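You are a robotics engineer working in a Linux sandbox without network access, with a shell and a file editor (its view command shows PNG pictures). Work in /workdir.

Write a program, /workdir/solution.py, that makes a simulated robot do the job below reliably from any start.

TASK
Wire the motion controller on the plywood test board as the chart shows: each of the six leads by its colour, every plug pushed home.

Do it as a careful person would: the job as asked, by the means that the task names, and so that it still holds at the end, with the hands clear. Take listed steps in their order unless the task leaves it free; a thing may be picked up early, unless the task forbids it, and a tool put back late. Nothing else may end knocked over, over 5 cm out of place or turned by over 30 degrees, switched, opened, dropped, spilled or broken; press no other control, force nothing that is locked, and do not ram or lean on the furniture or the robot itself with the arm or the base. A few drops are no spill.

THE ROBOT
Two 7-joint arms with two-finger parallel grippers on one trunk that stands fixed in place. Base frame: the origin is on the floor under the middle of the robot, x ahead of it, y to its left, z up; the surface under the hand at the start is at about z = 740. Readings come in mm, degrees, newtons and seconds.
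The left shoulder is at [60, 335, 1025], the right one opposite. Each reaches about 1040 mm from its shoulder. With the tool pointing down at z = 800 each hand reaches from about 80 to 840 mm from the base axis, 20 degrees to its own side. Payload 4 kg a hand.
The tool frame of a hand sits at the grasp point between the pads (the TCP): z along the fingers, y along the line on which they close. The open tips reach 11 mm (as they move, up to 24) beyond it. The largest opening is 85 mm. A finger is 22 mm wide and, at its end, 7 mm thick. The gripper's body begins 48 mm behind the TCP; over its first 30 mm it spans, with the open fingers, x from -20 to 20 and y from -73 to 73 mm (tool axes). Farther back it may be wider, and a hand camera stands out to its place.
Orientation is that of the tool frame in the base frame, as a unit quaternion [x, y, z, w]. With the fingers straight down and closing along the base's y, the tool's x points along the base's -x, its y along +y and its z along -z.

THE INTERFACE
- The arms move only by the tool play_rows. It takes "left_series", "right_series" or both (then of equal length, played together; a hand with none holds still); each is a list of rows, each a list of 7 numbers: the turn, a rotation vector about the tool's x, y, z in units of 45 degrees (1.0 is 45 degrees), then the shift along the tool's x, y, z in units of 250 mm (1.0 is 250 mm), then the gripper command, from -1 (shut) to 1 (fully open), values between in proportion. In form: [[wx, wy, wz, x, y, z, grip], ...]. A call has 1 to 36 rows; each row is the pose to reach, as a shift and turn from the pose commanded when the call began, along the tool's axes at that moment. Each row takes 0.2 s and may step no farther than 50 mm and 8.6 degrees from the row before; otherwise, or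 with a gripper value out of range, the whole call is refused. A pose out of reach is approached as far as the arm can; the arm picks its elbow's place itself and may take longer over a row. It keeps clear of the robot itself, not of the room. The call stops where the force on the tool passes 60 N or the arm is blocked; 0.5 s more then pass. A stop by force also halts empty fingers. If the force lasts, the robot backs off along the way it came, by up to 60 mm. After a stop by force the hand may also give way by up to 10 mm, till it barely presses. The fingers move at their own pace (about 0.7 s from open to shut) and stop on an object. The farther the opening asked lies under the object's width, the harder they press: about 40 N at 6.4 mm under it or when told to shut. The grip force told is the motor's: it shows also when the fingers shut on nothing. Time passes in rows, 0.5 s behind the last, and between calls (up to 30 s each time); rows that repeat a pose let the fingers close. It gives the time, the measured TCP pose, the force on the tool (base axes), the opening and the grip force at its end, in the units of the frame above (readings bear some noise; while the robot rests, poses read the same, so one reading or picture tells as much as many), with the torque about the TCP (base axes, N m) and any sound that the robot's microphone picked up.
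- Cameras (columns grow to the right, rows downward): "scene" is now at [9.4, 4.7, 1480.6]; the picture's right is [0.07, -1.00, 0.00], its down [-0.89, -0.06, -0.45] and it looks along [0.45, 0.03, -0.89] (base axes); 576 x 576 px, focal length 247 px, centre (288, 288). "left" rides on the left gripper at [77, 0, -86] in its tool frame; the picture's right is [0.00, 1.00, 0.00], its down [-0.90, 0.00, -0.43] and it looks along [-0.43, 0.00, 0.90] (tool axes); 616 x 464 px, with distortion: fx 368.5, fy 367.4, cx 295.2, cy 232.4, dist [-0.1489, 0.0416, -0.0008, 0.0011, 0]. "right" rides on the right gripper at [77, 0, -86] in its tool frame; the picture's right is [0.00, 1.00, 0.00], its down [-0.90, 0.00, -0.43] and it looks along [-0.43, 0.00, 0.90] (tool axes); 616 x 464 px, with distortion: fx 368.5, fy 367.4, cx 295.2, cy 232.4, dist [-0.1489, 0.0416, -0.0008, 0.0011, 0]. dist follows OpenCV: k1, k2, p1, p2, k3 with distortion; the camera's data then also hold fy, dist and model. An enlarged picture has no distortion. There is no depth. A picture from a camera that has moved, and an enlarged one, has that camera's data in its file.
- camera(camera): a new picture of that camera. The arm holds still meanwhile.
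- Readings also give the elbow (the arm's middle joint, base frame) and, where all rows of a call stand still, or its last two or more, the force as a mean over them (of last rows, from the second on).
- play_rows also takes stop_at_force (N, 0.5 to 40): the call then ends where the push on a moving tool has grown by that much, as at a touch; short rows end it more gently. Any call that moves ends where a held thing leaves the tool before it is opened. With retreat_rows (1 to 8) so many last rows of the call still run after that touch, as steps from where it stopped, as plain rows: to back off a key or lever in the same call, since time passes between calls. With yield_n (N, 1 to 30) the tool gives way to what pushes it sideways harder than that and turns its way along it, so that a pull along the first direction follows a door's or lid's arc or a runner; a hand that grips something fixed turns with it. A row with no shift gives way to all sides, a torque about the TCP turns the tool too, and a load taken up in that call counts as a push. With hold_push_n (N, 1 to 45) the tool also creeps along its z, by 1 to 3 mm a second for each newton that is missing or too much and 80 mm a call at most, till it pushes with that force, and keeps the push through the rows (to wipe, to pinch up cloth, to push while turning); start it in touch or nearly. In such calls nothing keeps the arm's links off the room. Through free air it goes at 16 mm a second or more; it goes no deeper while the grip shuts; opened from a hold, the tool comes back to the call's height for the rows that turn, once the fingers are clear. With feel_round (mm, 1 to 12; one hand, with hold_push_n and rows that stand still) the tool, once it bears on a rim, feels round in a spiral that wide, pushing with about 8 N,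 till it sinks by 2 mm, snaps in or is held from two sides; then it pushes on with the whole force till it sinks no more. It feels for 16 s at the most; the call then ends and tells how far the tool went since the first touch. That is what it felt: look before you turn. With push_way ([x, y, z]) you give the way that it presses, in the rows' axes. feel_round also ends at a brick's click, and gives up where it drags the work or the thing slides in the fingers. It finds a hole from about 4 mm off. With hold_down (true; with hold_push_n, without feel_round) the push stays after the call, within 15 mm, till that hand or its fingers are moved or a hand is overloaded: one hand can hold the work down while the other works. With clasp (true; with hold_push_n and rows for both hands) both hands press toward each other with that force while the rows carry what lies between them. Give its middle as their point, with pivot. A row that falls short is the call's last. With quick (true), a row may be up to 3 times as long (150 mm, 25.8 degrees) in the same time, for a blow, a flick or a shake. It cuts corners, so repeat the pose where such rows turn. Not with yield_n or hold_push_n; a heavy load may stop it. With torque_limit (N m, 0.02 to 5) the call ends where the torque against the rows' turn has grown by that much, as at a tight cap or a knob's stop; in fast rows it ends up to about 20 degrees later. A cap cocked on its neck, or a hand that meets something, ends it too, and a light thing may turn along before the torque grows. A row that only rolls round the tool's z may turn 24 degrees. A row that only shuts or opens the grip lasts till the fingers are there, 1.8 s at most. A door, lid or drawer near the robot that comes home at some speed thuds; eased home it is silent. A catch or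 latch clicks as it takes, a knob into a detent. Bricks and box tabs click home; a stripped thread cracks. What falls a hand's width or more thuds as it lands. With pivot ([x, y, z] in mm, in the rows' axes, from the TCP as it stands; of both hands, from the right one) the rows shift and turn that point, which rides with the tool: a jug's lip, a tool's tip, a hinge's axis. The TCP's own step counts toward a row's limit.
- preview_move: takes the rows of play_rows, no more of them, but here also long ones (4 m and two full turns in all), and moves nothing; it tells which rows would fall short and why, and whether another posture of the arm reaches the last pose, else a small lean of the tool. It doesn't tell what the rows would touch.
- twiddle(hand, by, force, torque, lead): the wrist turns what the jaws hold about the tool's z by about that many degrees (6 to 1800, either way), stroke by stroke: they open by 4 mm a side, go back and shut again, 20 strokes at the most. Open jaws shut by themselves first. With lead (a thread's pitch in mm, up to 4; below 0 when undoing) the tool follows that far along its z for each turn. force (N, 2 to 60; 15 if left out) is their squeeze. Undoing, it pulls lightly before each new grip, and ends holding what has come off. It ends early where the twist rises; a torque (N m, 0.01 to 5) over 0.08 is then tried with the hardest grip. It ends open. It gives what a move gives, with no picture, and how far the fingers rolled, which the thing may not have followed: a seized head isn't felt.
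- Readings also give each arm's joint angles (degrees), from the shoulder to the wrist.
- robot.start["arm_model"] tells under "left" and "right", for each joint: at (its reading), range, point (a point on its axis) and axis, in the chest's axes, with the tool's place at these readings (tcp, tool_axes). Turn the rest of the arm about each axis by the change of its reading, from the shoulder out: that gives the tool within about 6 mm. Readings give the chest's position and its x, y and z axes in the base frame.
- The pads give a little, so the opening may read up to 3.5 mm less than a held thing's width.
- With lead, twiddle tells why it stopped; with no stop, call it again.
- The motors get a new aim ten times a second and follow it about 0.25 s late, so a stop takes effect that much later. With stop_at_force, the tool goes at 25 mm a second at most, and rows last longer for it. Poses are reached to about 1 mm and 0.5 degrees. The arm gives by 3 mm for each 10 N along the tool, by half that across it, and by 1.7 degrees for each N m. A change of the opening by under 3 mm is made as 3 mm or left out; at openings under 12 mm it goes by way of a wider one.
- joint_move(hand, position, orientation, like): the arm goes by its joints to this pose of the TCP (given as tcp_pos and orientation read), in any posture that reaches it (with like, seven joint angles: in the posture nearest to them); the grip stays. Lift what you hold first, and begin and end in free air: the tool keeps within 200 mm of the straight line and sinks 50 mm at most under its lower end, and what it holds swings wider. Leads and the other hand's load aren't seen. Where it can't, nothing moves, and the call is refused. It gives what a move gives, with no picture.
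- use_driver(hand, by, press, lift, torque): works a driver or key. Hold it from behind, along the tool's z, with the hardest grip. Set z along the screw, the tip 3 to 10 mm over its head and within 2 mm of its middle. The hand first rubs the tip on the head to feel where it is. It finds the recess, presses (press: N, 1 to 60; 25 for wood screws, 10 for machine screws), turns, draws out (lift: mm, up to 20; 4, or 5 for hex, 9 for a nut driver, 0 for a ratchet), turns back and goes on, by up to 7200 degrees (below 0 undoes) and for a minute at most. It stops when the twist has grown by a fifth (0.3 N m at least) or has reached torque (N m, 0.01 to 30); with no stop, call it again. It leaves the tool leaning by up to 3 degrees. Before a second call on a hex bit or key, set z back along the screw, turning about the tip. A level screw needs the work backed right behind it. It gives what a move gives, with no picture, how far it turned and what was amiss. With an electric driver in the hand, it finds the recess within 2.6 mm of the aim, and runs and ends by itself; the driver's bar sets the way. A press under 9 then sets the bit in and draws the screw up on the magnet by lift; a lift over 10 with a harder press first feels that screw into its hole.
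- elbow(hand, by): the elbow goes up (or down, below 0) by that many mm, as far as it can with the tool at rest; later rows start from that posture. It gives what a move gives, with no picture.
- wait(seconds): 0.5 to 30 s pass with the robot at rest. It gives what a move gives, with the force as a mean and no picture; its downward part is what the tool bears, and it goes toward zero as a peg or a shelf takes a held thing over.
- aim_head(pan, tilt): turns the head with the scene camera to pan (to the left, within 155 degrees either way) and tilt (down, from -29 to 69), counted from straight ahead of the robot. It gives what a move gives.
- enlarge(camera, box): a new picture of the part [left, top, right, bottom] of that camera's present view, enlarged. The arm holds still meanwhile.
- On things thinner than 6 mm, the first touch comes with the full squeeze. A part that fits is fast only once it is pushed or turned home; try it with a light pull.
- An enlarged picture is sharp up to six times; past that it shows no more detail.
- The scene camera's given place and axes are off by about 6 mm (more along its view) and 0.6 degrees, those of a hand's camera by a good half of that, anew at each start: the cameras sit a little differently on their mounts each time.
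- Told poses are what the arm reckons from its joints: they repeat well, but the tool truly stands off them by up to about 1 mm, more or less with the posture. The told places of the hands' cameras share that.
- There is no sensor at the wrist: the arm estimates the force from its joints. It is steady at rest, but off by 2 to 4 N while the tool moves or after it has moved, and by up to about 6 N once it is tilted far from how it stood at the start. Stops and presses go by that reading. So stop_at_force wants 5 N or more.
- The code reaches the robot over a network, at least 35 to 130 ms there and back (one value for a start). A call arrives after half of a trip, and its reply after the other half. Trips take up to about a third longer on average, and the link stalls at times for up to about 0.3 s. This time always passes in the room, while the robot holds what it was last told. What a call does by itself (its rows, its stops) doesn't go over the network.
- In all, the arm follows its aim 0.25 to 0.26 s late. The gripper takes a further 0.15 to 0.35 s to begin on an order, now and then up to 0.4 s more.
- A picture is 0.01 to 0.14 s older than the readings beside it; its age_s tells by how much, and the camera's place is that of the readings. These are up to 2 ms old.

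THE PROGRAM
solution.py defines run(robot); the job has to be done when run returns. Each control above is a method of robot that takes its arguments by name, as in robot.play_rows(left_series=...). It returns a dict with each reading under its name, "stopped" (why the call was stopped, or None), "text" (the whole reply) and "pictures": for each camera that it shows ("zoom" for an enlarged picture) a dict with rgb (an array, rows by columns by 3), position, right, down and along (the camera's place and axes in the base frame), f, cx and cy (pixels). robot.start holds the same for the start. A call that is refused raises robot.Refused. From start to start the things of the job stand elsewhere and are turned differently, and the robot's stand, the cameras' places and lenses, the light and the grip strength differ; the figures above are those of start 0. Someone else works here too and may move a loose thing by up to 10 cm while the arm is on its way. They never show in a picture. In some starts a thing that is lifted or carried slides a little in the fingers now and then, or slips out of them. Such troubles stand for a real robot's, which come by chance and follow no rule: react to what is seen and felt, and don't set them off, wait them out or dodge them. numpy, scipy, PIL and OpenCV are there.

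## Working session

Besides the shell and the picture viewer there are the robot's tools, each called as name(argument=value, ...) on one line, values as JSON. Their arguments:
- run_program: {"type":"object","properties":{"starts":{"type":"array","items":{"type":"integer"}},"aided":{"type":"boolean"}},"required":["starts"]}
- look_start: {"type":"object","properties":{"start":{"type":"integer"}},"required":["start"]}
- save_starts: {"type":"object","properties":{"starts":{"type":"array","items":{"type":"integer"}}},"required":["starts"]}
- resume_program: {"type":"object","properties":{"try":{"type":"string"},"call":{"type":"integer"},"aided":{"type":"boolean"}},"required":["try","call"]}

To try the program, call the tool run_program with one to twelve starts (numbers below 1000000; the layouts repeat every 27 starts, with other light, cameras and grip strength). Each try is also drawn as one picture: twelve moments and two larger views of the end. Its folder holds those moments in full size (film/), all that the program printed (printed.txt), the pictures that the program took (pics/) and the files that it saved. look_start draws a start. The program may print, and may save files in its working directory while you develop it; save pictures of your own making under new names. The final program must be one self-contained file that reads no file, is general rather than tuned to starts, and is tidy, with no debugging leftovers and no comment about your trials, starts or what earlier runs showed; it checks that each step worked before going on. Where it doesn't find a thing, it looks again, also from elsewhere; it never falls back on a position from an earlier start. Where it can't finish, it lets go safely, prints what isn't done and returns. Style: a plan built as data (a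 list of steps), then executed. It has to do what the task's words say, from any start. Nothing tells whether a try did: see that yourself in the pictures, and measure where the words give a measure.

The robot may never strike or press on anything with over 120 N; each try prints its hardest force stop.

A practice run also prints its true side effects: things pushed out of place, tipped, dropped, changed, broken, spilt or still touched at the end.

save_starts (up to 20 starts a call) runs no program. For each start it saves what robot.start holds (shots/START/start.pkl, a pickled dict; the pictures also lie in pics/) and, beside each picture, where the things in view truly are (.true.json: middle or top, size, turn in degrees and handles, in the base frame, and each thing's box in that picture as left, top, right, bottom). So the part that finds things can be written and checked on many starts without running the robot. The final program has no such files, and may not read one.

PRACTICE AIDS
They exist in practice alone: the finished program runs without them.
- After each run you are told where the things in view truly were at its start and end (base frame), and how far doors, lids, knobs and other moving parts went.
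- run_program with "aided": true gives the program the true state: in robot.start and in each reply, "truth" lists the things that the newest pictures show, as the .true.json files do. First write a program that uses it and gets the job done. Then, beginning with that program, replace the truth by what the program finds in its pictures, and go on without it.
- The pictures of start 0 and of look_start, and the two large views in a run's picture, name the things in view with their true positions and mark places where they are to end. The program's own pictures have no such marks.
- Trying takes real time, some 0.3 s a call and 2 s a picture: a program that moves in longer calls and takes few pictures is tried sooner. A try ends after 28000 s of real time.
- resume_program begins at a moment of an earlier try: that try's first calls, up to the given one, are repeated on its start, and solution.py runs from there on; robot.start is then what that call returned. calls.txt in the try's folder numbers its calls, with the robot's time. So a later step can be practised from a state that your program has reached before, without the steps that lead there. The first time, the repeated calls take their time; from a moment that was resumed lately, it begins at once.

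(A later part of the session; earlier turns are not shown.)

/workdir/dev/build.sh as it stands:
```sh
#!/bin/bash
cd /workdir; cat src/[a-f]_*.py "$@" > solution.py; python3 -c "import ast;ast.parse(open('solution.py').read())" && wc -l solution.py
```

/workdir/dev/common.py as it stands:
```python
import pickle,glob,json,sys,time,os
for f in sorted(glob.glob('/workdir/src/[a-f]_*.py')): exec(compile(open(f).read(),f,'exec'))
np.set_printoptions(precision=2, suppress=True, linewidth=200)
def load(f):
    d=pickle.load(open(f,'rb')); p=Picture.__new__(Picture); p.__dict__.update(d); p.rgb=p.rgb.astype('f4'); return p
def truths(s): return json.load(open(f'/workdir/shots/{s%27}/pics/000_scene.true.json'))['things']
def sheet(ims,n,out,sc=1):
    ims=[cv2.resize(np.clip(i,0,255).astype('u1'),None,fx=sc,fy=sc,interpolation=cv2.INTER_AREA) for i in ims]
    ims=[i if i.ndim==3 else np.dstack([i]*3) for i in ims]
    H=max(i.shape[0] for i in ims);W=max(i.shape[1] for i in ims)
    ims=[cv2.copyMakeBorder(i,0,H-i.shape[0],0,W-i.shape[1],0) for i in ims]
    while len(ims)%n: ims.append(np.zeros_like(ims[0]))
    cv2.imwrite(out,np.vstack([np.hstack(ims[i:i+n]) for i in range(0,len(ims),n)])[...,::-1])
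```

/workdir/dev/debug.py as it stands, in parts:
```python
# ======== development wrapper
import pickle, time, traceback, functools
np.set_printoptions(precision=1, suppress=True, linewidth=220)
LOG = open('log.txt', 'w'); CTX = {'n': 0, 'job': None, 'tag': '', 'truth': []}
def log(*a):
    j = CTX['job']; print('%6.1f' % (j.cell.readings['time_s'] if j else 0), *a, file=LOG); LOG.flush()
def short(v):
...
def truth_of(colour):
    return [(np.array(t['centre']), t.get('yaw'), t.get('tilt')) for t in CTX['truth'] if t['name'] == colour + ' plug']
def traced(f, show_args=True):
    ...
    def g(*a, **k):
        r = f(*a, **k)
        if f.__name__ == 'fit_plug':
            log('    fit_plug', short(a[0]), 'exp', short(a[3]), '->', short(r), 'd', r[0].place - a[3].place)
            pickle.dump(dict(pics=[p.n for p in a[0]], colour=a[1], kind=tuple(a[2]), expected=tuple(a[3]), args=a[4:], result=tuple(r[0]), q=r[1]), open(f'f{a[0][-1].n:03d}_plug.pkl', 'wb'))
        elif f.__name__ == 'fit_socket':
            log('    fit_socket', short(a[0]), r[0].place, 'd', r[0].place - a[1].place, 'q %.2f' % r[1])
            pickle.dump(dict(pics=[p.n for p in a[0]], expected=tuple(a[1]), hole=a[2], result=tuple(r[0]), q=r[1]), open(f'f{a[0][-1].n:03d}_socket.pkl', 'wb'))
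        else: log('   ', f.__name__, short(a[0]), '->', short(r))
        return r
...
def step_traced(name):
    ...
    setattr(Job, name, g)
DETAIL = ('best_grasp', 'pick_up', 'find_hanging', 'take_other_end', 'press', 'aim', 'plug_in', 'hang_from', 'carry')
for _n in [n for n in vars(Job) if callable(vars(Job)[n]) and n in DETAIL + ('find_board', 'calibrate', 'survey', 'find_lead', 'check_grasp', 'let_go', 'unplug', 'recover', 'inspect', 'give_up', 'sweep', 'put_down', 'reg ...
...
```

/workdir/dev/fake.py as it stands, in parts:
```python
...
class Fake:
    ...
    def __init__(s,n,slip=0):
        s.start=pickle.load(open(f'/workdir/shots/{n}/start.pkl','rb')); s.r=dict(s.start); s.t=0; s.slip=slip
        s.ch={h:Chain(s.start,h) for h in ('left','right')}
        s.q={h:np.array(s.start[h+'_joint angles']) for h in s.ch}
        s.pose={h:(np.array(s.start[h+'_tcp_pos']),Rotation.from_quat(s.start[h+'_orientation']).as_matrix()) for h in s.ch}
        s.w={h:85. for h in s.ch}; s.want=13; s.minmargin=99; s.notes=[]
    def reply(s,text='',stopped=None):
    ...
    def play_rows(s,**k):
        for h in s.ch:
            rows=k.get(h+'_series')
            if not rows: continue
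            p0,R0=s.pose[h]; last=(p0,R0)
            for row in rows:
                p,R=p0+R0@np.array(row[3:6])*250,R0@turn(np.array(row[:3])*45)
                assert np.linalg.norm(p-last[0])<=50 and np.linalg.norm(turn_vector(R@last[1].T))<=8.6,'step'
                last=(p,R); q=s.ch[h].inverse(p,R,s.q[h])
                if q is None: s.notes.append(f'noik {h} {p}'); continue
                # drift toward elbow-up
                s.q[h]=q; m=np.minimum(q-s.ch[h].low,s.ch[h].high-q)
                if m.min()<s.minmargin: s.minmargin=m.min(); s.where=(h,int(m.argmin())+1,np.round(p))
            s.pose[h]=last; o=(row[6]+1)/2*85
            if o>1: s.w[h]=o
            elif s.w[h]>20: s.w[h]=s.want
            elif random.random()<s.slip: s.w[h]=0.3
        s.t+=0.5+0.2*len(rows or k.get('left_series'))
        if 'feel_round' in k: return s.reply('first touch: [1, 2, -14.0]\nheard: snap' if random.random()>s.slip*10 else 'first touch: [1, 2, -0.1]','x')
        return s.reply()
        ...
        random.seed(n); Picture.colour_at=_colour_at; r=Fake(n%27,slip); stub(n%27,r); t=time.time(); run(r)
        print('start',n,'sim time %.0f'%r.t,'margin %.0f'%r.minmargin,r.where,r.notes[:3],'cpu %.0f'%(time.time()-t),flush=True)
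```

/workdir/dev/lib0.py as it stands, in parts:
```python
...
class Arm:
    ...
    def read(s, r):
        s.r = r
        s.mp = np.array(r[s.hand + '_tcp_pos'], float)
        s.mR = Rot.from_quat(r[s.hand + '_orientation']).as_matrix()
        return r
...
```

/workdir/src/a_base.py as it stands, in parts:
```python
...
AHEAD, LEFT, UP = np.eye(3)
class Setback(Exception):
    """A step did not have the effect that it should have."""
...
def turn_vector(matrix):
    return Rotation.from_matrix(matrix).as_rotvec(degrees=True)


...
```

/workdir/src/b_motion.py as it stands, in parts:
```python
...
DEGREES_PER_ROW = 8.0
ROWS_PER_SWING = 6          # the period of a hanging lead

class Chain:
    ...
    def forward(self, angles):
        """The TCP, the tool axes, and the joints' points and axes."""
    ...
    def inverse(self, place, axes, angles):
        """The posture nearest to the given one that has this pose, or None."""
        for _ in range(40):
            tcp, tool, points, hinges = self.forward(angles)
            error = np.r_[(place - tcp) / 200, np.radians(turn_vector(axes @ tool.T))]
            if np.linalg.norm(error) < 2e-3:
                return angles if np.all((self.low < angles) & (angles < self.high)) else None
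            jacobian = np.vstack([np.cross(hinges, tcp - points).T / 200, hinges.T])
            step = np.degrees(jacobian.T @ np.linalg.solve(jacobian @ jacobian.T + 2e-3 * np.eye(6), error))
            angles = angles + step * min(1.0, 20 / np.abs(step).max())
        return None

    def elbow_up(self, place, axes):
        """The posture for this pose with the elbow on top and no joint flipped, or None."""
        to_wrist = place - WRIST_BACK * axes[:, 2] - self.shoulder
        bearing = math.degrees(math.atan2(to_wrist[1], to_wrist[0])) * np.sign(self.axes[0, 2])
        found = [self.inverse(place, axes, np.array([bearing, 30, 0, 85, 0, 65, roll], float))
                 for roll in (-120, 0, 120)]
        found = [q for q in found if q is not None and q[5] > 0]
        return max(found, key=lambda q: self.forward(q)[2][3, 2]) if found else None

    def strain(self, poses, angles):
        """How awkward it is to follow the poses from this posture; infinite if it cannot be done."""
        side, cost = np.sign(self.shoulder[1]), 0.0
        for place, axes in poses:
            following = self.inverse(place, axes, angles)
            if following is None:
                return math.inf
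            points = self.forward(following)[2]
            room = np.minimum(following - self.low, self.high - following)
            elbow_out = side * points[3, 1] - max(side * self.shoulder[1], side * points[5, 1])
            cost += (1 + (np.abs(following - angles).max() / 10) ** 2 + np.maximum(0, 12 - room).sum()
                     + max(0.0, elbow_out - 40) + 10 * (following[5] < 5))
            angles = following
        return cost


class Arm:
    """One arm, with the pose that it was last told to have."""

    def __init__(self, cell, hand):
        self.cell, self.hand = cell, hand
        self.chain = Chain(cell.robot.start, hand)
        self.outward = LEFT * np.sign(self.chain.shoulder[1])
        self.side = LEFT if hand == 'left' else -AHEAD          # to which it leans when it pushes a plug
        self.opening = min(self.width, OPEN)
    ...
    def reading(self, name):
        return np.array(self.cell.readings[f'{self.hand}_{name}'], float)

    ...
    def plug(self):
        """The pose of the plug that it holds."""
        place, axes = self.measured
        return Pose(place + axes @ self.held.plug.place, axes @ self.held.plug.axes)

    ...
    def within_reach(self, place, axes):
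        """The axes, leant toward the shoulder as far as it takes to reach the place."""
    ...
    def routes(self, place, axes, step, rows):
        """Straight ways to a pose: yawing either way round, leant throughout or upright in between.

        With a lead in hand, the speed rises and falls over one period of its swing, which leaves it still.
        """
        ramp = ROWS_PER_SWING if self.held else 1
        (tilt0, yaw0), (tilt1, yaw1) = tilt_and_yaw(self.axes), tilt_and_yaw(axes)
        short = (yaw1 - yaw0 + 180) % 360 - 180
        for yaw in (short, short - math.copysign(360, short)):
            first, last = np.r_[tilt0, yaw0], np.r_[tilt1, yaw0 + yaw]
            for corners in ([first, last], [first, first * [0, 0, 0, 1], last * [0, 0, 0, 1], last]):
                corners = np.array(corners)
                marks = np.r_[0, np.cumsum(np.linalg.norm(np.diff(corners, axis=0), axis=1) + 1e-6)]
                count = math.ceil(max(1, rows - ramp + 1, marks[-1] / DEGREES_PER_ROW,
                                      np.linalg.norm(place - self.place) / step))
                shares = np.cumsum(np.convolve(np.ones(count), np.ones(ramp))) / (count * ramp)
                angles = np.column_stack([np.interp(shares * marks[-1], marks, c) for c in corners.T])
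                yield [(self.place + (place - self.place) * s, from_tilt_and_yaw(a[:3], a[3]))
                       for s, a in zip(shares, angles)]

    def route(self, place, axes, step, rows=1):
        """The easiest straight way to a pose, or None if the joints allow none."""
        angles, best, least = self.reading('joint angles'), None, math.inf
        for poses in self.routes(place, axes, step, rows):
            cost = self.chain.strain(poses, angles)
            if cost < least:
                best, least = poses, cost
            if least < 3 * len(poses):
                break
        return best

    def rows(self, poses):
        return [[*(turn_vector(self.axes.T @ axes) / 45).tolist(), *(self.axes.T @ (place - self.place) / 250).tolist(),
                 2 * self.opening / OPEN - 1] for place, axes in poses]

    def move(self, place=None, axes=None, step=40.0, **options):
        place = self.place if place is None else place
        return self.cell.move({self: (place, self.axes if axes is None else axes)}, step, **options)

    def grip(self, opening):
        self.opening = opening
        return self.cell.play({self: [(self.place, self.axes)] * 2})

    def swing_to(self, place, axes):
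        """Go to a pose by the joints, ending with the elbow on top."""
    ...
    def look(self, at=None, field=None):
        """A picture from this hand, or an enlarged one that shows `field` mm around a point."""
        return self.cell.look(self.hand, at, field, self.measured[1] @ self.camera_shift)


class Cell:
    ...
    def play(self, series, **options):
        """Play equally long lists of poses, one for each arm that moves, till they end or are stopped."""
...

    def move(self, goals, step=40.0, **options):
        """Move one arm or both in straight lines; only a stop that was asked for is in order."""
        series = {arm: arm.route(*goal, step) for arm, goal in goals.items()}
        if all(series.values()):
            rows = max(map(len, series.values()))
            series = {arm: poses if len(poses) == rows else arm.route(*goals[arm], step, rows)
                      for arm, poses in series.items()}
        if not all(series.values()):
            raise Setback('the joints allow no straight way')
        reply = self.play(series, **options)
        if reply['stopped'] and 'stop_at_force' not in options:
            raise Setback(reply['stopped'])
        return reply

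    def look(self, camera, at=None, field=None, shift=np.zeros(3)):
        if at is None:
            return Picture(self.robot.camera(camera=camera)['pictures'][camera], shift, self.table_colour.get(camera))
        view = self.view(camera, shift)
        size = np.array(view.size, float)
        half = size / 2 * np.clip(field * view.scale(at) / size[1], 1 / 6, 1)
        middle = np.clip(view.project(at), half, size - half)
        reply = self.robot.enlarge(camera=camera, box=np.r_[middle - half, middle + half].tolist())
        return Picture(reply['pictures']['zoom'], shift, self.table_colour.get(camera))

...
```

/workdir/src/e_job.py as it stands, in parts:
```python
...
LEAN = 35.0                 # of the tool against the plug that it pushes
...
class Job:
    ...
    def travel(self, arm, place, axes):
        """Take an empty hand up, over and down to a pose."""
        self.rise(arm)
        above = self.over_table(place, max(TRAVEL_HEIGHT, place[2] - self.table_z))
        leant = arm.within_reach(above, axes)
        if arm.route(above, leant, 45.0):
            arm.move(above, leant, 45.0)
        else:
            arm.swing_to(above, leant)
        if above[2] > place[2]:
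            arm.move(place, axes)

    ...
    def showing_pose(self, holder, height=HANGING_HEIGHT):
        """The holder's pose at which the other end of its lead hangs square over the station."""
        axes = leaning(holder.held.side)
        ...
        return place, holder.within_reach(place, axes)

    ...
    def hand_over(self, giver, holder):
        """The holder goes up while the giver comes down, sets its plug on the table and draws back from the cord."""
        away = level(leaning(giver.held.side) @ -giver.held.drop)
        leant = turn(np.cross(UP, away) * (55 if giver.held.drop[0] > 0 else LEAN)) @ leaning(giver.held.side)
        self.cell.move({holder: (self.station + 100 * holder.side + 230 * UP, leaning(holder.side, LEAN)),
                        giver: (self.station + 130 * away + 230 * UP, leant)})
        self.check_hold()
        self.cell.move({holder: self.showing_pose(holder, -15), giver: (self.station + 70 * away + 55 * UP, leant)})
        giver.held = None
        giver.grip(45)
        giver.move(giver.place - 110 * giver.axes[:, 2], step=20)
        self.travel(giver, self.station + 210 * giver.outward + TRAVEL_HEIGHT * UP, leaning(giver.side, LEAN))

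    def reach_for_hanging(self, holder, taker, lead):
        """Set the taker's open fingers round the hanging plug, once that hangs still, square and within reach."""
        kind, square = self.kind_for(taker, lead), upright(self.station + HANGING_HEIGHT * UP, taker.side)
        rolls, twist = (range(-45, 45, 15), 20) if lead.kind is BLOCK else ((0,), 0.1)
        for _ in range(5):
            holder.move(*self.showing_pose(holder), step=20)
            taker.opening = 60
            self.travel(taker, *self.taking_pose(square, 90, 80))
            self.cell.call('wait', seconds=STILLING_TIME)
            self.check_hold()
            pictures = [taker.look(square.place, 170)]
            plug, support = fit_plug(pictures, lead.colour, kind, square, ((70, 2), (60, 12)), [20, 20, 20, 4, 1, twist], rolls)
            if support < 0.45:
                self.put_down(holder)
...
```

```bash
cd /workdir && python3 - <<'E'
p='src/b_motion.py'; s=open(p).read()
s=s.replace('''                return angles if np.all((self.low < angles) & (angles < self.high)) else None
''','''                return angles
''')
s=s.replace('''        found = [q for q in found if q is not None and q[5] > 0]
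''','''        found = [q for q in found if q is not None and q[5] > 0 and self.room(q).min() > 0]
''')
s=s.replace('''    def elbow_up(self''','''    def room(self, angles):
        """How far each joint is from the end of its range."""
        return np.minimum(angles - self.low, self.high - angles)

    def elbow_up(self''')
a=s.index('    def strain('); b=s.index('class Arm:')
s=s[:a]+'''    def strain(self, poses, angles):
        """How awkward it is to follow the poses from this posture; past OVERSTRAIN, the joints may not do it."""
        side, cost = np.sign(self.shoulder[1]), 0.0
        for place, axes in poses:
            following = self.inverse(place, axes, angles)
            if following is None:
                return OVERSTRAIN * len(poses)
            points, room = self.forward(following)[2], self.room(following)
            elbow_out = side * points[3, 1] - max(side * self.shoulder[1], side * points[5, 1])
            cost += (1 + (np.abs(following - angles).max() / 10) ** 2 + np.maximum(0, 12 - room).sum()
                     + max(0.0, elbow_out - 40) + 10 * (following[5] < 5) + OVERSTRAIN * (room.min() < 0))
            angles = following
        return cost


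'''+s[b:]
s=s.replace('''ROWS_PER_SWING = 6 ''','''OVERSTRAIN = 1e4
ROWS_PER_SWING = 6 ''')
s=s.replace('''                marks = np.r_[0, np.cumsum(np.linalg.norm(np.diff(corners, axis=0), axis=1) + 1e-6)]
''','''                legs = np.diff(corners, axis=0)
                tilts, yaws = np.linalg.norm(legs[:, :3], axis=1), np.abs(legs[:, 3])
                marks = np.r_[0, np.cumsum(np.sqrt(tilts ** 2 + tilts * yaws + yaws ** 2) + 1e-6)]
''')
a=s.index('    def route(self'); b=s.index('    def rows(self')
s=s[:a]+'''    def route(self, place, axes, step, rows=1):
        """The easiest straight way to a pose, and its strain."""
        angles, best, least = self.reading('joint angles'), None, math.inf
        for poses in self.routes(place, axes, step, rows):
            cost = self.chain.strain(poses, angles)
            if cost < least:
                best, least = poses, cost
            if least < 3 * len(poses):
                break
        return best, least

'''+s[b:]
s=s.replace('''    def grip(self, opening):''','''    def go(self, place, axes, step):
        """Go through free air to a pose: straight if the joints allow it."""
        if self.route(place, axes, step)[1] < OVERSTRAIN:
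            self.move(place, axes, step)
        else:
            self.swing_to(place, axes)

    def grip(self, opening):''')
a=s.index('    def move(self, goals'); b=s.index('    def look(self, camera')
s=s[:a]+'''    def move(self, goals, step=40.0, **options):
        """Move one arm or both in straight lines; only a stop that was asked for is in order."""
        series = {arm: arm.route(*goal, step)[0] for arm, goal in goals.items()}
        while min(map(len, series.values())) < (rows := max(map(len, series.values()))):
            series = {arm: poses if len(poses) == rows else arm.route(*goals[arm], step, rows)[0]
                      for arm, poses in series.items()}
        reply = self.play(series, **options)
        if 'stop_at_force' in options:
            return reply
        for arm, (place, axes) in goals.items():
            if reply['stopped'] or np.linalg.norm(place - arm.place) > 8 or np.linalg.norm(turn_vector(axes @ arm.axes.T)) > 5:
                raise Setback(reply['stopped'] or f'the {arm.hand} hand fell short of {np.round(place)}')
        return reply

'''+s[b:]
open(p,'w').write(s)
p='src/e_job.py'; s=open(p).read()
s=s.replace('''        leant = arm.within_reach(above, axes)
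        if arm.route(above, leant, 45.0):
            arm.move(above, leant, 45.0)
        else:
            arm.swing_to(above, leant)
''','''        arm.go(above, arm.within_reach(above, axes), 45)
''')
s=s.replace("(55 if giver.held.drop[0] > 0 else LEAN)","LEAN").replace("self.station + 70 * away + 55 * UP","self.station + 100 * away + 55 * UP")
s=s.replace("holder.move(*self.showing_pose(holder), step=20)","holder.go(*self.showing_pose(holder), 20)")
open(p,'w').write(s)
E
sed -i 's/if q is None: s.notes.append(f.noik {h} {p}.); continue/if q is None: s.notes.append(f"noik {h} {p}"); continue/' dev/fake.py
python3 - <<'E'
p='/workdir/dev/fake.py'; s=open(p).read()
s=s.replace("if m.min()<s.minmargin:","if m.min()<3: s.bad.setdefault((h,int(m.argmin())+1,[f.function for f in __import__('inspect').stack()[1:8] if 'e_job' in f.filename][0]),[]).append(round(m.min()))\n                if m.min()<s.minmargin:").replace("s.notes=[]","s.notes=[]; s.bad={}")
s=s.replace("r.notes[:3],","r.notes[:3],{k:(len(v),min(v)) for k,v in r.bad.items()},")
open(p,'w').write(s)
E
(python3 dev/fake.py 0 $(seq 0 13) > out/f1.txt 2>&1 &  python3 dev/fake.py 0 $(seq 14 26) > out/f2.txt 2>&1; wait); cat out/f1.txt out/f2.txt | uniq | cut -c1-300
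```

```text
start 0 sim time 678 margin 8 ('left', 4, array([312., 103., 889.])) [] {} cpu 4
start 1 sim time 684 margin 7 ('left', 6, array([ 626.,  310., 1160.])) [] {} cpu 4
start 2 sim time 678 margin 8 ('left', 4, array([318., 203., 889.])) [] {} cpu 3
start 3 sim time 684 margin 7 ('right', 6, array([ 590., -296., 1160.])) [] {} cpu 3
start 4 sim time 676 margin 6 ('left', 4, array([310., 189., 889.])) [] {} cpu 3
start 5 sim time 675 margin 4 ('left', 4, array([302., 137., 889.])) [] {} cpu 3
start 6 sim time 682 margin 6 ('right', 6, array([ 592., -261., 1160.])) [] {} cpu 3
start 7 sim time 680 margin 6 ('right', 6, array([ 586., -225., 1160.])) [] {} cpu 4
start 8 sim time 672 margin 6 ('right', 6, array([ 592., -221., 1160.])) [] {} cpu 3
start 9 sim time 676 margin 7 ('right', 6, array([ 617., -183., 1160.])) [] {} cpu 3
start 10 sim time 674 margin 8 ('left', 4, array([324., 179., 889.])) [] {} cpu 3
start 11 sim time 675 margin 5 ('right', 6, array([ 579., -163., 1160.])) [] {} cpu 3
start 12 sim time 680 margin 9 ('left', 6, array([ 636.,  406., 1160.])) [] {} cpu 3
start 13 sim time 676 margin 7 ('left', 6, array([ 624.,  400., 1160.])) [] {} cpu 3
start 14 sim time 679 margin 7 ('right', 6, array([ 586., -258., 1160.])) [] {} cpu 3
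start 15 sim time 673 margin 10 ('left', 6, array([ 630.,  412., 1160.])) [] {} cpu 3
start 16 sim time 675 margin 11 ('right', 6, array([ 454.,   65., 1135.])) [] {} cpu 3
start 17 sim time 678 margin 9 ('left', 6, array([ 618.,  306., 1160.])) [] {} cpu 3
start 18 sim time 676 margin 11 ('left', 6, array([ 630.,  360., 1160.])) [] {} cpu 3
start 19 sim time 688 margin 9 ('right', 6, array([ 579., -287., 1160.])) [] {} cpu 4
start 20 sim time 682 margin 4 ('right', 6, array([ 596., -209., 1160.])) [] {} cpu 3
start 21 sim time 678 margin 4 ('right', 6, array([ 594., -202., 1160.])) [] {} cpu 3
start 22 sim time 677 margin 9 ('right', 6, array([ 478.,  -18., 1160.])) [] {} cpu 3
start 23 sim time 679 margin 9 ('left', 6, array([ 590.,  412., 1160.])) [] {} cpu 3
start 24 sim time 680 margin 5 ('right', 6, array([ 590., -205., 1160.])) [] {} cpu 3
start 25 sim time 682 margin 7 ('left', 6, array([ 626.,  300., 1160.])) [] {} cpu 3
start 26 sim time 681 margin 6 ('right', 6, array([ 588., -209., 1160.])) [] {} cpu 3
```

```bash
cd /workdir && python3 dev/fake.py 0.01 0 3 5 12 16 21 2>&1 | uniq | cut -c1-260
python3 - <<'E'
p='/workdir/dev/debug.py'; s=open(p).read()
a=s.index("DETAIL = (")
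s=s[:a]+'''DETAIL = ('pick_up', 'reach_for_hanging', 'take_for_pushing', 'press', 'aim', 'hand_over')
def in_hand(job, arm, colour, why):
    p = arm.look(arm.plug.place - 6 * arm.plug.axes[:, 2], 60)
    place, axes = arm.measured
    for c, yaw, tilt in truth_of(colour):
        if np.linalg.norm(c - place) < 60:
            log('    INHAND', why, arm.hand, colour, f'pic{p.n}', 'w', arm.width, 'true centre off (plug axes)', (c - (arm.plug.place - 8.5 * arm.plug.axes[:, 2])) @ arm.plug.axes, 'yaw', yaw, 'tilt', tilt)
def snapshot(job, why, field=620):
    CTX['tag'] = why
    p = job.cell.look('scene', job.board.place + [-20, 0, 60], field); log('    SNAP', why, f'pic{p.n}')
def after(name, hook):
    f = getattr(Job, name)
    @functools.wraps(f)
    def g(self, *a, **k):
        r = f(self, *a, **k); hook(self, *a); return r
    setattr(Job, name, g)
if DEBUG_PICTURES:
    after('take_for_pushing', lambda j, arm, lead: in_hand(j, arm, lead.colour, 'taken'))
    after('aim', lambda j, arm, lead: in_hand(j, arm, lead.colour, 'aimed'))
    after('hand_over', lambda j, *a: snapshot(j, 'handed'))
    after('park', lambda j: j.board and j.wired and snapshot(j, 'parked', 400))
for _n in [n for n in vars(Job) if callable(vars(Job)[n]) and n in DETAIL + ('find_board', 'calibrate', 'survey', 'find_lead', 'best_grasp', 'carry', 'plug_in', 'let_go', 'unplug', 'recover', 'inspect', 'give_up', 'sweep', 'put_down', 'withdraw')]:
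    step_traced(_n)
_run = run
def run(robot):
    try: _run(robot)
    except Exception: log(traceback.format_exc()); print('CRASH', traceback.format_exc()[-300:])
    log('END')
'''
s=s.replace("import pickle, time, traceback, functools","import pickle, time, traceback, functools\nDEBUG_PICTURES = True")
s=s.replace("""'d', r[0].place - a[3].place)
""","""'d', r[0].place - a[3].place,
                *[f'ERR {r[0].place - 8.5 * r[0].axes[:, 2] - c} yaw {y} tilt {t}' for c, y, t in truth_of(a[1]) if c[2] < 900])
""").replace("'exp', short(a[3]), ","")
open(p,'w').write(s)
E
dev/build.sh dev/debug.py
```

```text
Setback with the yellow lead from LIMIT to SENSOR: the yellow plug does not hang where it should.
Setback with the blue lead from Z to Z MOTOR: the lead has slipped from the right hand.
start 0 sim time 791 margin 8 ('left', 4, array([312., 103., 889.])) [] {} cpu 4
Setback with the blue lead from Z to Z MOTOR: the lead has slipped from the right hand.
start 3 sim time 774 margin 7 ('right', 6, array([ 590., -296., 1160.])) [] {} cpu 4
Setback with the white lead from PROBE to PLATE: the lead has slipped from the right hand.
Setback with the yellow lead from LIMIT to SENSOR: the lead has slipped from the right hand.
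start 5 sim time 792 margin 4 ('left', 4, array([302., 137., 889.])) [] {} cpu 3
Setback with the black lead from POWER to SUPPLY: the lead has slipped from the left hand.
Setback with the blue lead from Z to Z MOTOR: the lead has slipped from the right hand.
start 12 sim time 766 margin 9 ('left', 6, array([ 636.,  406., 1160.])) [] {} cpu 3
Setback with the black lead from POWER to SUPPLY: the black plug does not go into SUPPLY.
start 16 sim time 767 margin 10 ('right', 6, array([ 397.,  122., 1135.])) [] {} cpu 3
Setback with the white lead from PROBE to PLATE: the lead has slipped from the left hand.
Setback with the red lead from X to X MOTOR: the lead has slipped from the right hand.
start 21 sim time 830 margin 4 ('right', 6, array([ 594., -202., 1160.])) [] {} cpu 4
1242 solution.py
```

run_program(starts=[3,12,19,22,9,5], aided=true)

```text
start 3: the program ran to its end; ended at 1853 s after 823 calls; force stops 0; side effects: none; picture: runs/014_start3/film.png
truly, at the start (base frame, mm): red lead middle [605.0, -400.0, 743.0]; red plug middle [590.0, -296.0, 747.0], turned -89.0 degrees; red plug middle [630.0, -298.0, 747.0], turned -82.0 degrees; green lead middle [732.0, 343.0, 743.0]; green plug middle [694.0, 245.0, 747.0], turned -95.0 degrees; green plug middle [734.0, 238.0, 747.0], turned -92.0 degrees; blue lead middle [473.0, -288.0, 743.0]; blue plug middle [419.0, -197.0, 747.0], turned -67.0 degrees; blue plug middle [457.0, -184.0, 747.0], turned -60.0 degrees; yellow lead middle [521.0, 253.0, 743.0]; yellow plug middle [453.0, 173.0, 746.0], turned -115.0 degrees; yellow plug middle [487.0, 153.0, 746.0], turned -106.0 degrees; white lead middle [720.0, -396.0, 743.0]; white plug middle [678.0, -300.0, 746.0], turned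 -76.0 degrees; white plug middle [717.0, -291.0, 746.0], turned -61.0 degrees; black lead middle [614.0, 297.0, 743.0]
truly, at the end (base frame, mm): red lead middle [603.0, 111.0, 877.0]; red plug middle [670.0, 64.0, 823.0], turned -90.0 degrees; red plug middle [560.0, 80.0, 793.0], turned 90.0 degrees; green lead middle [383.0, 4.0, 761.0]; green plug middle [389.0, 113.0, 750.0], turned -142.0 degrees; green plug middle [399.0, -87.0, 748.0], turned 130.0 degrees; blue lead middle [654.0, 30.0, 850.0]; blue plug middle [560.0, -4.0, 793.0], turned 90.0 degrees; blue plug middle [670.0, 121.0, 823.0], turned -89.0 degrees; yellow lead middle [321.0, 20.0, 747.0]; yellow plug middle [354.0, 67.0, 746.0], turned 54.0 degrees; yellow plug middle [380.0, -46.0, 747.0], turned 48.0 degrees; white lead middle [611.0, -168.0, 804.0]; white plug middle [560.0, -88.0, 793.0], turned 89.0 degrees; white plug middle [664.0, -173.0, 785.0], turned -60.0 degrees; black lead middle [443.0, -37.0, 747.0]
he left hand fell short of [ 449.   45. 1000.].
Setback with the yellow lead from LIMIT to SENSOR: the left hand fell short of [ 449.   45. 1000.].
Setback with the yellow lead from LIMIT to SENSOR: the left hand fell short of [ 449.   45. 1000.].
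Setback with the yellow lead from LIMIT to SENSOR: the right hand fell short of [ 312.  -66. 1000.].
Setback with the yellow lead from LIMIT to SENSOR: stopped in row 6 (right hand): the arm was blocked; the commanded pose is now the measured one.
Setback with the yellow lead from LIMIT to SENSOR: the left hand fell short of [ 657. -106. 1000.].
Not done: the yellow lead from LIMIT to SENSOR.
Setback with the yellow lead from LIMIT to SENSOR: the left hand fell short of [ 449.   45. 1000.].
Setback with the yellow lead from LIMIT to SENSOR: the left hand fell short of [405.  74. 970.].
Setback with the yellow lead from LIMIT to SENSOR: stopped in row 2 (right hand): the held thing left the tool; the commanded pose is now the measured one.
Setback with the yellow lead from LIMIT to SENSOR: the lead has slipped from the right hand.
Setback with the black lead from POWER to SUPPLY: the black plug does not hang where it should.
Setback with the black lead from POWER to SUPPLY: the black plug does not hang where it should.
Setback with the black lead from POWER to SUPPLY: the black plug does not hang where it should.
Setback with the black lead from POWER to SUPPLY: the black plug does not hang where it should.
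Setback with the black lead from POWER to SUPPLY: the black plug does not hang where it should.
Setback with the black lead from POWER to SUPPLY: the black plug does not hang where it should.
Setback with the black lead from POWER to SUPPLY: the black plug does not hang where it should.
Not done: the black lead from POWER to SUPPLY.
Setback with the green lead from Y to Y MOTOR: the left hand fell short of [668.  21. 895.].
Setback with the green lead from Y to Y MOTOR: the green plug does not go into Y MOTOR.
Setback with the green lead from Y to Y MOTOR: the green plug does not hang where it should.
Setback with the green lead from Y to Y MOTOR: the green plug does not hang where it should.
Setback with the green lead from Y to Y MOTOR: the green plug does not hang where it should.
Setback with the green lead from Y to Y MOTOR: the green plug does not hang where it should.
Setback with the green lead from Y to Y MOTOR: the fingers closed to 20 mm at the green lead.
Not done: the green lead from Y to Y MOTOR.

start 12: the program ran to its end; ended at 310 s after 237 calls; force stops 0; side effects: cw probe plug out is still touched; picture: runs/014_start12/film.png
truly, at the start (base frame, mm): red lead middle [628.0, -246.0, 743.0]; red plug middle [648.0, -143.0, 747.0], turned -108.0 degrees; red plug middle [685.0, -158.0, 747.0], turned -101.0 degrees; green lead middle [767.0, 497.0, 743.0]; green plug middle [736.0, 397.0, 747.0], turned -91.0 degrees; green plug middle [775.0, 393.0, 747.0], turned -88.0 degrees; blue lead middle [499.0, -161.0, 743.0]; blue plug middle [457.0, -65.0, 747.0], turned -74.0 degrees; blue plug middle [496.0, -56.0, 747.0], turned -67.0 degrees; yellow lead middle [600.0, 466.0, 743.0]; yellow plug middle [563.0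, 368.0, 746.0], turned -96.0 degrees; yellow plug middle [602.0, 361.0, 746.0], turned -86.0 degrees; white lead middle [778.0, -209.0, 743.0]; white plug middle [772.0, -104.0, 746.0], turned -97.0 degrees; white plug middle [812.0, -110.0, 746.0], turned -81.0 degrees; black lead middle [704.0, 508.0, 743.0]
truly, at the end (base frame, mm): red lead middle [628.0, -246.0, 743.0]; red plug middle [648.0, -143.0, 747.0], turned -108.0 degrees; red plug middle [685.0, -158.0, 747.0], turned -101.0 degrees; green lead middle [767.0, 497.0, 743.0]; green plug middle [736.0, 397.0, 747.0], turned -91.0 degrees; green plug middle [775.0, 393.0, 747.0], turned -88.0 degrees; blue lead middle [499.0, -161.0, 743.0]; blue plug middle [457.0, -65.0, 747.0], turned -74.0 degrees; blue plug middle [496.0, -56.0, 747.0], turned -67.0 degrees; yellow lead middle [600.0, 466.0, 743.0]; yellow plug middle [563.0, 368.0, 746.0], turned -96.0 degrees; yellow plug middle [602.0, 361.0, 746.0], turned -86.0 degrees; white lead middle [516.0, 280.0, 929.0]; white plug middle [497.0, 261.0, 764.0], turned 104.0 degrees; white plug middle [480.0, 340.0, 1045.0], turned -94.0 degrees; black lead middle [704.0, 508.0, 743.0]
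rt of [ 480. -290. 1060.].
Setback with the red lead from X to X MOTOR: the right hand fell short of [ 480. -290. 1060.].
Setback with the red lead from X to X MOTOR: the right hand fell short of [ 480. -290. 1060.].
Setback with the red lead from X to X MOTOR: the right hand fell short of [ 480. -290. 1060.].
Setback with the red lead from X to X MOTOR: the right hand fell short of [ 480. -290. 1060.].
Not done: the red lead from X to X MOTOR.
Setback with the red lead from X to X MOTOR: the right hand fell short of [ 480. -290. 1060.].
Setback with the red lead from X to X MOTOR: the right hand fell short of [ 480. -290. 1060.].
Setback with the red lead from X to X MOTOR: the right hand fell short of [ 480. -290. 1060.].
Setback with the red lead from X to X MOTOR: the right hand fell short of [ 480. -290. 1060.].
Setback with the red lead from X to X MOTOR: the right hand fell short of [ 480. -290. 1060.].
Setback with the red lead from X to X MOTOR: the right hand fell short of [ 480. -290. 1060.].
Setback with the red lead from X to X MOTOR: the right hand fell short of [ 480. -290. 1060.].
Setback with the blue lead from Z to Z MOTOR: the left hand fell short of [ 402.  155. 1135.].
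Setback with the blue lead from Z to Z MOTOR: the right hand fell short of [ 480. -290. 1060.].
Setback with the blue lead from Z to Z MOTOR: the right hand fell short of [ 480. -290. 1060.].
Setback with the blue lead from Z to Z MOTOR: the right hand fell short of [ 480. -290. 1060.].
Setback with the blue lead from Z to Z MOTOR: the right hand fell short of [ 480. -290. 1060.].
Setback with the blue lead from Z to Z MOTOR: the right hand fell short of [ 480. -290. 1060.].
Setback with the blue lead from Z to Z MOTOR: the right hand fell short of [ 480. -290. 1060.].
Not done: the blue lead from Z to Z MOTOR.
Setback with the blue lead from Z to Z MOTOR: the right hand fell short of [ 480. -290. 1060.].
Setback with the blue lead from Z to Z MOTOR: the right hand fell short of [ 480. -290. 1060.].
Setback with the blue lead from Z to Z MOTOR: the right hand fell short of [ 480. -290. 1060.].
Setback with the blue lead from Z to Z MOTOR: the right hand fell short of [ 480. -290. 1060.].
Setback with the blue lead from Z to Z MOTOR: the right hand fell short of [ 480. -290. 1060.].
Setback with the blue lead from Z to Z MOTOR: the right hand fell short of [ 480. -290. 1060.].
Setback with the blue lead from Z to Z MOTOR: the right hand fell short of [ 480. -290. 1060.].

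start 19: the program ran to its end; ended at 648 s after 366 calls; force stops 0; side effects: cw limit plug in is still touched; picture: runs/014_start19/film.png
truly, at the start (base frame, mm): red lead middle [612.0, -386.0, 743.0]; red plug middle [579.0, -287.0, 747.0], turned -65.0 degrees; red plug middle [618.0, -281.0, 747.0], turned -85.0 degrees; green lead middle [746.0, 356.0, 743.0]; green plug middle [695.0, 266.0, 747.0], turned -103.0 degrees; green plug middle [733.0, 253.0, 747.0], turned -100.0 degrees; blue lead middle [465.0, -356.0, 743.0]; blue plug middle [416.0, -263.0, 747.0], turned -70.0 degrees; blue plug middle [455.0, -251.0, 747.0], turned -63.0 degrees; yellow lead middle [485.0, 296.0, 743.0]; yellow plug middle [498.0, 191.0, 746.0], turned -68.0 degrees; yellow plug middle [536.0, 203.0, 746.0], turned -58.0 degrees; white lead middle [677.0, -404.0, 743.0]; white plug middle [676.0, -299.0, 746.0], turned -97.0 degrees; white plug middle [713.0, -306.0, 746.0], turned -92.0 degrees; black lead middle [598.0, 362.0, 743.0]
truly, at the end (base frame, mm): red lead middle [612.0, -386.0, 743.0]; red plug middle [579.0, -287.0, 747.0], turned -65.0 degrees; red plug middle [618.0, -281.0, 747.0], turned -85.0 degrees; green lead middle [746.0, 356.0, 743.0]; green plug middle [695.0, 266.0, 747.0], turned -103.0 degrees; green plug middle [733.0, 253.0, 747.0], turned -100.0 degrees; blue lead middle [465.0, -356.0, 743.0]; blue plug middle [416.0, -263.0, 747.0], turned -70.0 degrees; blue plug middle [455.0, -251.0, 747.0], turned -63.0 degrees; yellow lead middle [483.0, 396.0, 907.0]; yellow plug middle [480.0, 336.0, 1044.0], turned -91.0 degrees; yellow plug middle [486.0, 376.0, 752.0], turned 117.0 degrees; white lead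 middle [611.0, -167.0, 804.0]; white plug middle [560.0, -88.0, 793.0], turned 91.0 degrees; white plug middle [664.0, -173.0, 785.0], turned -62.0 degrees; black lead middle [598.0, 362.0, 743.0]
rt of [ 480. -290. 1060.].
Setback with the red lead from X to X MOTOR: the right hand fell short of [ 480. -290. 1060.].
Setback with the red lead from X to X MOTOR: the right hand fell short of [ 480. -290. 1060.].
Setback with the red lead from X to X MOTOR: the right hand fell short of [ 480. -290. 1060.].
Setback with the red lead from X to X MOTOR: the right hand fell short of [ 480. -290. 1060.].
Not done: the red lead from X to X MOTOR.
Setback with the red lead from X to X MOTOR: the right hand fell short of [ 480. -290. 1060.].
Setback with the red lead from X to X MOTOR: the right hand fell short of [ 480. -290. 1060.].
Setback with the red lead from X to X MOTOR: the right hand fell short of [ 480. -290. 1060.].
Setback with the red lead from X to X MOTOR: the right hand fell short of [ 480. -290. 1060.].
Setback with the red lead from X to X MOTOR: the right hand fell short of [ 480. -290. 1060.].
Setback with the red lead from X to X MOTOR: the right hand fell short of [ 480. -290. 1060.].
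Setback with the red lead from X to X MOTOR: the right hand fell short of [ 480. -290. 1060.].
Setback with the blue lead from Z to Z MOTOR: the left hand fell short of [ 236.   78. 1095.].
Setback with the blue lead from Z to Z MOTOR: the right hand fell short of [ 480. -290. 1060.].
Setback with the blue lead from Z to Z MOTOR: the right hand fell short of [ 480. -290. 1060.].
Setback with the blue lead from Z to Z MOTOR: the right hand fell short of [ 480. -290. 1060.].
Setback with the blue lead from Z to Z MOTOR: the right hand fell short of [ 480. -290. 1060.].
Setback with the blue lead from Z to Z MOTOR: the right hand fell short of [ 480. -290. 1060.].
Setback with the blue lead from Z to Z MOTOR: the right hand fell short of [ 480. -290. 1060.].
Not done: the blue lead from Z to Z MOTOR.
Setback with the blue lead from Z to Z MOTOR: the right hand fell short of [ 480. -290. 1060.].
Setback with the blue lead from Z to Z MOTOR: the right hand fell short of [ 480. -290. 1060.].
Setback with the blue lead from Z to Z MOTOR: the right hand fell short of [ 480. -290. 1060.].
Setback with the blue lead from Z to Z MOTOR: the right hand fell short of [ 480. -290. 1060.].
Setback with the blue lead from Z to Z MOTOR: the right hand fell short of [ 480. -290. 1060.].
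Setback with the blue lead from Z to Z MOTOR: the right hand fell short of [ 480. -290. 1060.].
Setback with the blue lead from Z to Z MOTOR: the right hand fell short of [ 480. -290. 1060.].

start 22: the program ran to its end; ended at 1258 s after 547 calls; force stops 3, the hardest at 73 N; side effects: cw x plug out is still touched; picture: runs/014_start22/film.png
truly, at the start (base frame, mm): red lead middle [656.0, -203.0, 744.0]; red plug middle [644.0, -101.0, 747.0], turned -20.0 degrees; red plug middle [675.0, -99.0, 747.0], turned -2.0 degrees; green lead middle [699.0, 470.0, 745.0]; green plug middle [730.0, 371.0, 747.0], turned -159.0 degrees; green plug middle [765.0, 389.0, 747.0], turned -115.0 degrees; blue lead middle [483.0, -124.0, 743.0]; blue plug middle [478.0, -19.0, 747.0], turned -95.0 degrees; blue plug middle [518.0, -25.0, 747.0], turned -88.0 degrees; yellow lead middle [550.0, 379.0, 743.0]; yellow plug middle [471.0, 310.0, 746.0], turned -124.0 degrees; yellow plug middle [502.0, 285.0, 746.0], turned -114.0 degrees; white lead middle [709.0, -212.0, 744.0]; white plug middle [752.0, -113.0, 746.0], turned -124.0 degrees; white plug middle [766.0, -131.0, 746.0], turned 174.0 degrees; black lead middle [702.0, 494.0, 754.0]
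truly, at the end (base frame, mm): red lead middle [466.0, 298.0, 940.0]; red plug middle [474.0, 283.0, 764.0], turned -142.0 degrees; red plug middle [480.0, 339.0, 1035.0], turned 90.0 degrees; green lead middle [674.0, 154.0, 814.0]; green plug middle [720.0, 155.0, 823.0], turned -91.0 degrees; green plug middle [610.0, 188.0, 793.0], turned -91.0 degrees; blue lead middle [483.0, -124.0, 743.0]; blue plug middle [478.0, -19.0, 747.0], turned -95.0 degrees; blue plug middle [518.0, -25.0, 747.0], turned -88.0 degrees; yellow lead middle [546.0, 383.0, 743.0]; yellow plug middle [487.0, 302.0, 746.0], turned -134.0 degrees; yellow plug middle [500.0, 287.0, 746.0], turned -44.0 degrees; white lead middle [282.0, 98.0, 744.0]; white plug middle [424.0, 81.0, 746.0], turned 167.0 degrees; white plug middle [271.0, 223.0, 747.0], turned 129.0 degrees; black lead middle [736.0, 454.0, 753.0]
h the red lead from X to X MOTOR: the right hand fell short of [264. 220. 966.].
Setback with the red lead from X to X MOTOR: the right hand fell short of [264. 220. 966.].
Setback with the red lead from X to X MOTOR: the right hand fell short of [264. 220. 966.].
Setback with the red lead from X to X MOTOR: the right hand fell short of [264. 220. 966.].
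Setback with the red lead from X to X MOTOR: the right hand fell short of [264. 220. 966.].
Setback with the red lead from X to X MOTOR: the right hand fell short of [264. 220. 966.].
Setback with the blue lead from Z to Z MOTOR: the right hand fell short of [ 316.  195. 1003.].
Setback with the blue lead from Z to Z MOTOR: the right hand fell short of [264. 220. 971.].
Setback with the blue lead from Z to Z MOTOR: the right hand fell short of [264. 220. 971.].
Setback with the blue lead from Z to Z MOTOR: the right hand fell short of [264. 220. 971.].
Setback with the blue lead from Z to Z MOTOR: the right hand fell short of [264. 220. 971.].
Setback with the blue lead from Z to Z MOTOR: the right hand fell short of [264. 220. 971.].
Setback with the blue lead from Z to Z MOTOR: the right hand fell short of [264. 220. 971.].
Not done: the blue lead from Z to Z MOTOR.
Setback with the blue lead from Z to Z MOTOR: the right hand fell short of [264. 220. 971.].
Setback with the blue lead from Z to Z MOTOR: the right hand fell short of [264. 220. 971.].
Setback with the blue lead from Z to Z MOTOR: the right hand fell short of [264. 220. 971.].
Setback with the blue lead from Z to Z MOTOR: the right hand fell short of [264. 220. 971.].
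Setback with the blue lead from Z to Z MOTOR: the right hand fell short of [264. 220. 971.].
Setback with the blue lead from Z to Z MOTOR: the right hand fell short of [264. 220. 971.].
Setback with the blue lead from Z to Z MOTOR: the right hand fell short of [264. 220. 971.].
Setback with clearing the hands: the right hand fell short of [ 315.  195. 1003.].
Setback with clearing the hands: the right hand fell short of [ 315.  195. 1003.].
Setback with clearing the hands: the right hand fell short of [ 315.  195. 1003.].
Setback with clearing the hands: the right hand fell short of [ 315.  195. 1003.].
Setback with clearing the hands: the right hand fell short of [ 315.  195. 1003.].
Setback with clearing the hands: the right hand fell short of [ 315.  195. 1003.].
Setback with clearing the hands: the right hand fell short of [ 315.  195. 1003.].
Not done: clearing the hands.

start 9: the program ran to its end; ended at 1773 s after 824 calls; force stops 0; side effects: cw limit plug in is still touched; picture: runs/014_start9/film.png
truly, at the start (base frame, mm): red lead middle [682.0, -209.0, 748.0]; red plug middle [649.0, -113.0, 748.0], turned -78.0 degrees; red plug middle [688.0, -105.0, 747.0], turned 61.0 degrees; green lead middle [700.0, 502.0, 744.0]; green plug middle [717.0, 400.0, 747.0], turned -151.0 degrees; green plug middle [735.0, 407.0, 747.0], turned 176.0 degrees; blue lead middle [415.0, -159.0, 743.0]; blue plug middle [433.0, -55.0, 747.0], turned -107.0 degrees; blue plug middle [471.0, -70.0, 747.0], turned -101.0 degrees; yellow lead middle [345.0, 361.0, 743.0]; yellow plug middle [378.0, 261.0, 746.0], turned -56.0 degrees; yellow plug middle [413.0, 281.0, 746.0], turned -47.0 degrees; white lead middle [648.0, -284.0, 743.0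]; white plug middle [617.0, -183.0, 746.0], turned -82.0 degrees; white plug middle [657.0, -179.0, 746.0], turned -28.0 degrees; black lead middle [646.0, 512.0, 744.0]
truly, at the end (base frame, mm): red lead middle [690.0, -208.0, 747.0]; red plug middle [653.0, -113.0, 747.0], turned 49.0 degrees; red plug middle [688.0, -105.0, 747.0], turned 48.0 degrees; green lead middle [700.0, 502.0, 744.0]; green plug middle [717.0, 400.0, 747.0], turned -151.0 degrees; green plug middle [735.0, 407.0, 747.0], turned 176.0 degrees; blue lead middle [415.0, -159.0, 743.0]; blue plug middle [433.0, -55.0, 747.0], turned -107.0 degrees; blue plug middle [471.0, -70.0, 747.0], turned -101.0 degrees; yellow lead middle [508.0, -348.0, 938.0]; yellow plug middle [480.0, -292.0, 1033.0], turned -179.0 degrees; yellow plug middle [520.0, -323.0, 762.0], turned -123.0 degrees; white lead middle [416.0, 191.0, 752.0]; white plug middle [396.0, 78.0, 747.0], turned 61.0 degrees; white plug middle [326.0, 219.0, 748.0], turned 12.0 degrees; black lead middle [646.0, 512.0, 744.0]
t of [ 352.  205. 1114.].
Setback with the red lead from X to X MOTOR: the right hand fell short of [ 352.  205. 1114.].
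Setback with the red lead from X to X MOTOR: the right hand fell short of [ 352.  205. 1114.].
Setback with the red lead from X to X MOTOR: the right hand fell short of [ 352.  205. 1114.].
Setback with the red lead from X to X MOTOR: the right hand fell short of [ 352.  205. 1114.].
Not done: the red lead from X to X MOTOR.
Setback with the red lead from X to X MOTOR: the right hand fell short of [ 352.  205. 1114.].
Setback with the red lead from X to X MOTOR: the right hand fell short of [ 352.  205. 1114.].
Setback with the red lead from X to X MOTOR: the right hand fell short of [ 352.  205. 1114.].
Setback with the red lead from X to X MOTOR: the right hand fell short of [ 352.  205. 1114.].
Setback with the red lead from X to X MOTOR: the right hand fell short of [ 352.  205. 1114.].
Setback with the red lead from X to X MOTOR: the right hand fell short of [ 352.  205. 1114.].
Setback with the red lead from X to X MOTOR: the right hand fell short of [ 352.  205. 1114.].
Setback with the blue lead from Z to Z MOTOR: the right hand fell short of [ 352.  205. 1114.].
Setback with the blue lead from Z to Z MOTOR: the right hand fell short of [ 352.  205. 1114.].
Setback with the blue lead from Z to Z MOTOR: the right hand fell short of [ 352.  205. 1114.].
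Setback with the blue lead from Z to Z MOTOR: the right hand fell short of [ 352.  205. 1114.].
Setback with the blue lead from Z to Z MOTOR: the right hand fell short of [ 352.  205. 1114.].
Setback with the blue lead from Z to Z MOTOR: the right hand fell short of [ 352.  205. 1114.].
Setback with the blue lead from Z to Z MOTOR: the right hand fell short of [ 352.  205. 1114.].
Not done: the blue lead from Z to Z MOTOR.
Setback with the blue lead from Z to Z MOTOR: the right hand fell short of [ 352.  205. 1114.].
Setback with the blue lead from Z to Z MOTOR: the right hand fell short of [ 352.  205. 1114.].
Setback with the blue lead from Z to Z MOTOR: the right hand fell short of [ 352.  205. 1114.].
Setback with the blue lead from Z to Z MOTOR: the right hand fell short of [ 352.  205. 1114.].
Setback with the blue lead from Z to Z MOTOR: the right hand fell short of [ 352.  205. 1114.].
Setback with the blue lead from Z to Z MOTOR: the right hand fell short of [ 352.  205. 1114.].
Setback with the blue lead from Z to Z MOTOR: the right hand fell short of [ 352.  205. 1114.].

start 5: the program ran to its end; ended at 2326 s after 1076 calls; force stops 0; side effects: none; picture: runs/014_start5/film.png
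truly, at the start (base frame, mm): red lead middle [650.0, -283.0, 744.0]; red plug middle [593.0, -197.0, 747.0], turned 6.0 degrees; red plug middle [619.0, -182.0, 748.0], turned -59.0 degrees; green lead middle [761.0, 384.0, 743.0]; green plug middle [777.0, 280.0, 747.0], turned -65.0 degrees; green plug middle [814.0, 294.0, 747.0], turned -62.0 degrees; blue lead middle [438.0, -245.0, 743.0]; blue plug middle [433.0, -140.0, 747.0], turned -95.0 degrees; blue plug middle [472.0, -146.0, 747.0], turned -88.0 degrees; yellow lead middle [407.0, 313.0, 743.0]; yellow plug middle [430.0, 210.0, 746.0], turned -62.0 degrees; yellow plug middle [466.0, 226.0, 746.0], turned -53.0 degrees; white lead middle [689.0, -257.0, 743.0]; white plug middle [670.0, -148.0, 746.0], turned -32.0 degrees; white plug middle [713.0, -161.0, 746.0], turned -90.0 degrees; black lead middle [598.0, 447.0, 743.0]
truly, at the end (base frame, mm): red lead middle [647.0, -285.0, 743.0]; red plug middle [593.0, -197.0, 747.0], turned -57.0 degrees; red plug middle [619.0, -183.0, 747.0], turned -15.0 degrees; green lead middle [623.0, 103.0, 814.0]; green plug middle [670.0, 104.0, 824.0], turned -90.0 degrees; green plug middle [560.0, 138.0, 793.0], turned -91.0 degrees; blue lead middle [653.0, 129.0, 848.0]; blue plug middle [560.0, 96.0, 793.0], turned 90.0 degrees; blue plug middle [670.0, 221.0, 823.0], turned -90.0 degrees; yellow lead middle [346.0, -38.0, 749.0]; yellow plug middle [450.0, -89.0, 749.0], turned -4.0 degrees; yellow plug middle [381.0, 68.0, 746.0], turned 17.0 degrees; white lead middle [395.0, -257.0, 756.0]; white plug middle [363.0, -162.0, 749.0], turned -120.0 degrees; white plug middle [451.0, -200.0, 746.0], turned -160.0 degrees; black lead middle [319.0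, 102.0, 749.0]
ng where it should.
Setback with the white lead from PROBE to PLATE: the fingers closed to 17 mm at the white lead.
Setback with the white lead from PROBE to PLATE: the fingers closed to 17 mm at the white lead.
Setback with the white lead from PROBE to PLATE: the fingers closed to 17 mm at the white lead.
Setback with the white lead from PROBE to PLATE: the fingers closed to 18 mm at the white lead.
Not done: the white lead from PROBE to PLATE.
Setback with the yellow lead from LIMIT to SENSOR: the yellow plug does not hang still and square.
Setback with the yellow lead from LIMIT to SENSOR: the yellow plug does not hang where it should.
Setback with the yellow lead from LIMIT to SENSOR: the yellow plug does not hang where it should.
Setback with the yellow lead from LIMIT to SENSOR: the yellow plug does not hang where it should.
Setback with the yellow lead from LIMIT to SENSOR: the yellow plug does not hang where it should.
Setback with the yellow lead from LIMIT to SENSOR: the yellow plug does not hang where it should.
Setback with the yellow lead from LIMIT to SENSOR: the yellow plug does not hang where it should.
Not done: the yellow lead from LIMIT to SENSOR.
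Setback with the black lead from POWER to SUPPLY: the black plug does not hang still and square.
Setback with the black lead from POWER to SUPPLY: the black plug does not hang where it should.
Setback with the black lead from POWER to SUPPLY: the black plug does not hang where it should.
Setback with the black lead from POWER to SUPPLY: the black plug does not hang where it should.
Setback with the black lead from POWER to SUPPLY: the black plug does not hang where it should.
Setback with the black lead from POWER to SUPPLY: the black plug does not hang still and square.
Setback with the black lead from POWER to SUPPLY: the black plug does not hang where it should.
Not done: the black lead from POWER to SUPPLY.
Setback with the red lead from X to X MOTOR: the fingers met something over the red plug.
Setback with the red lead from X to X MOTOR: the red lead is not to be seen.
Setback with the red lead from X to X MOTOR: the red lead is not to be seen.
Setback with the red lead from X to X MOTOR: the red lead is not to be seen.
Setback with the red lead from X to X MOTOR: the red lead is not to be seen.
Setback with the red lead from X to X MOTOR: the red lead is not to be seen.
Setback with the red lead from X to X MOTOR: the red lead is not to be seen.
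Not done: the red lead from X to X MOTOR.
```

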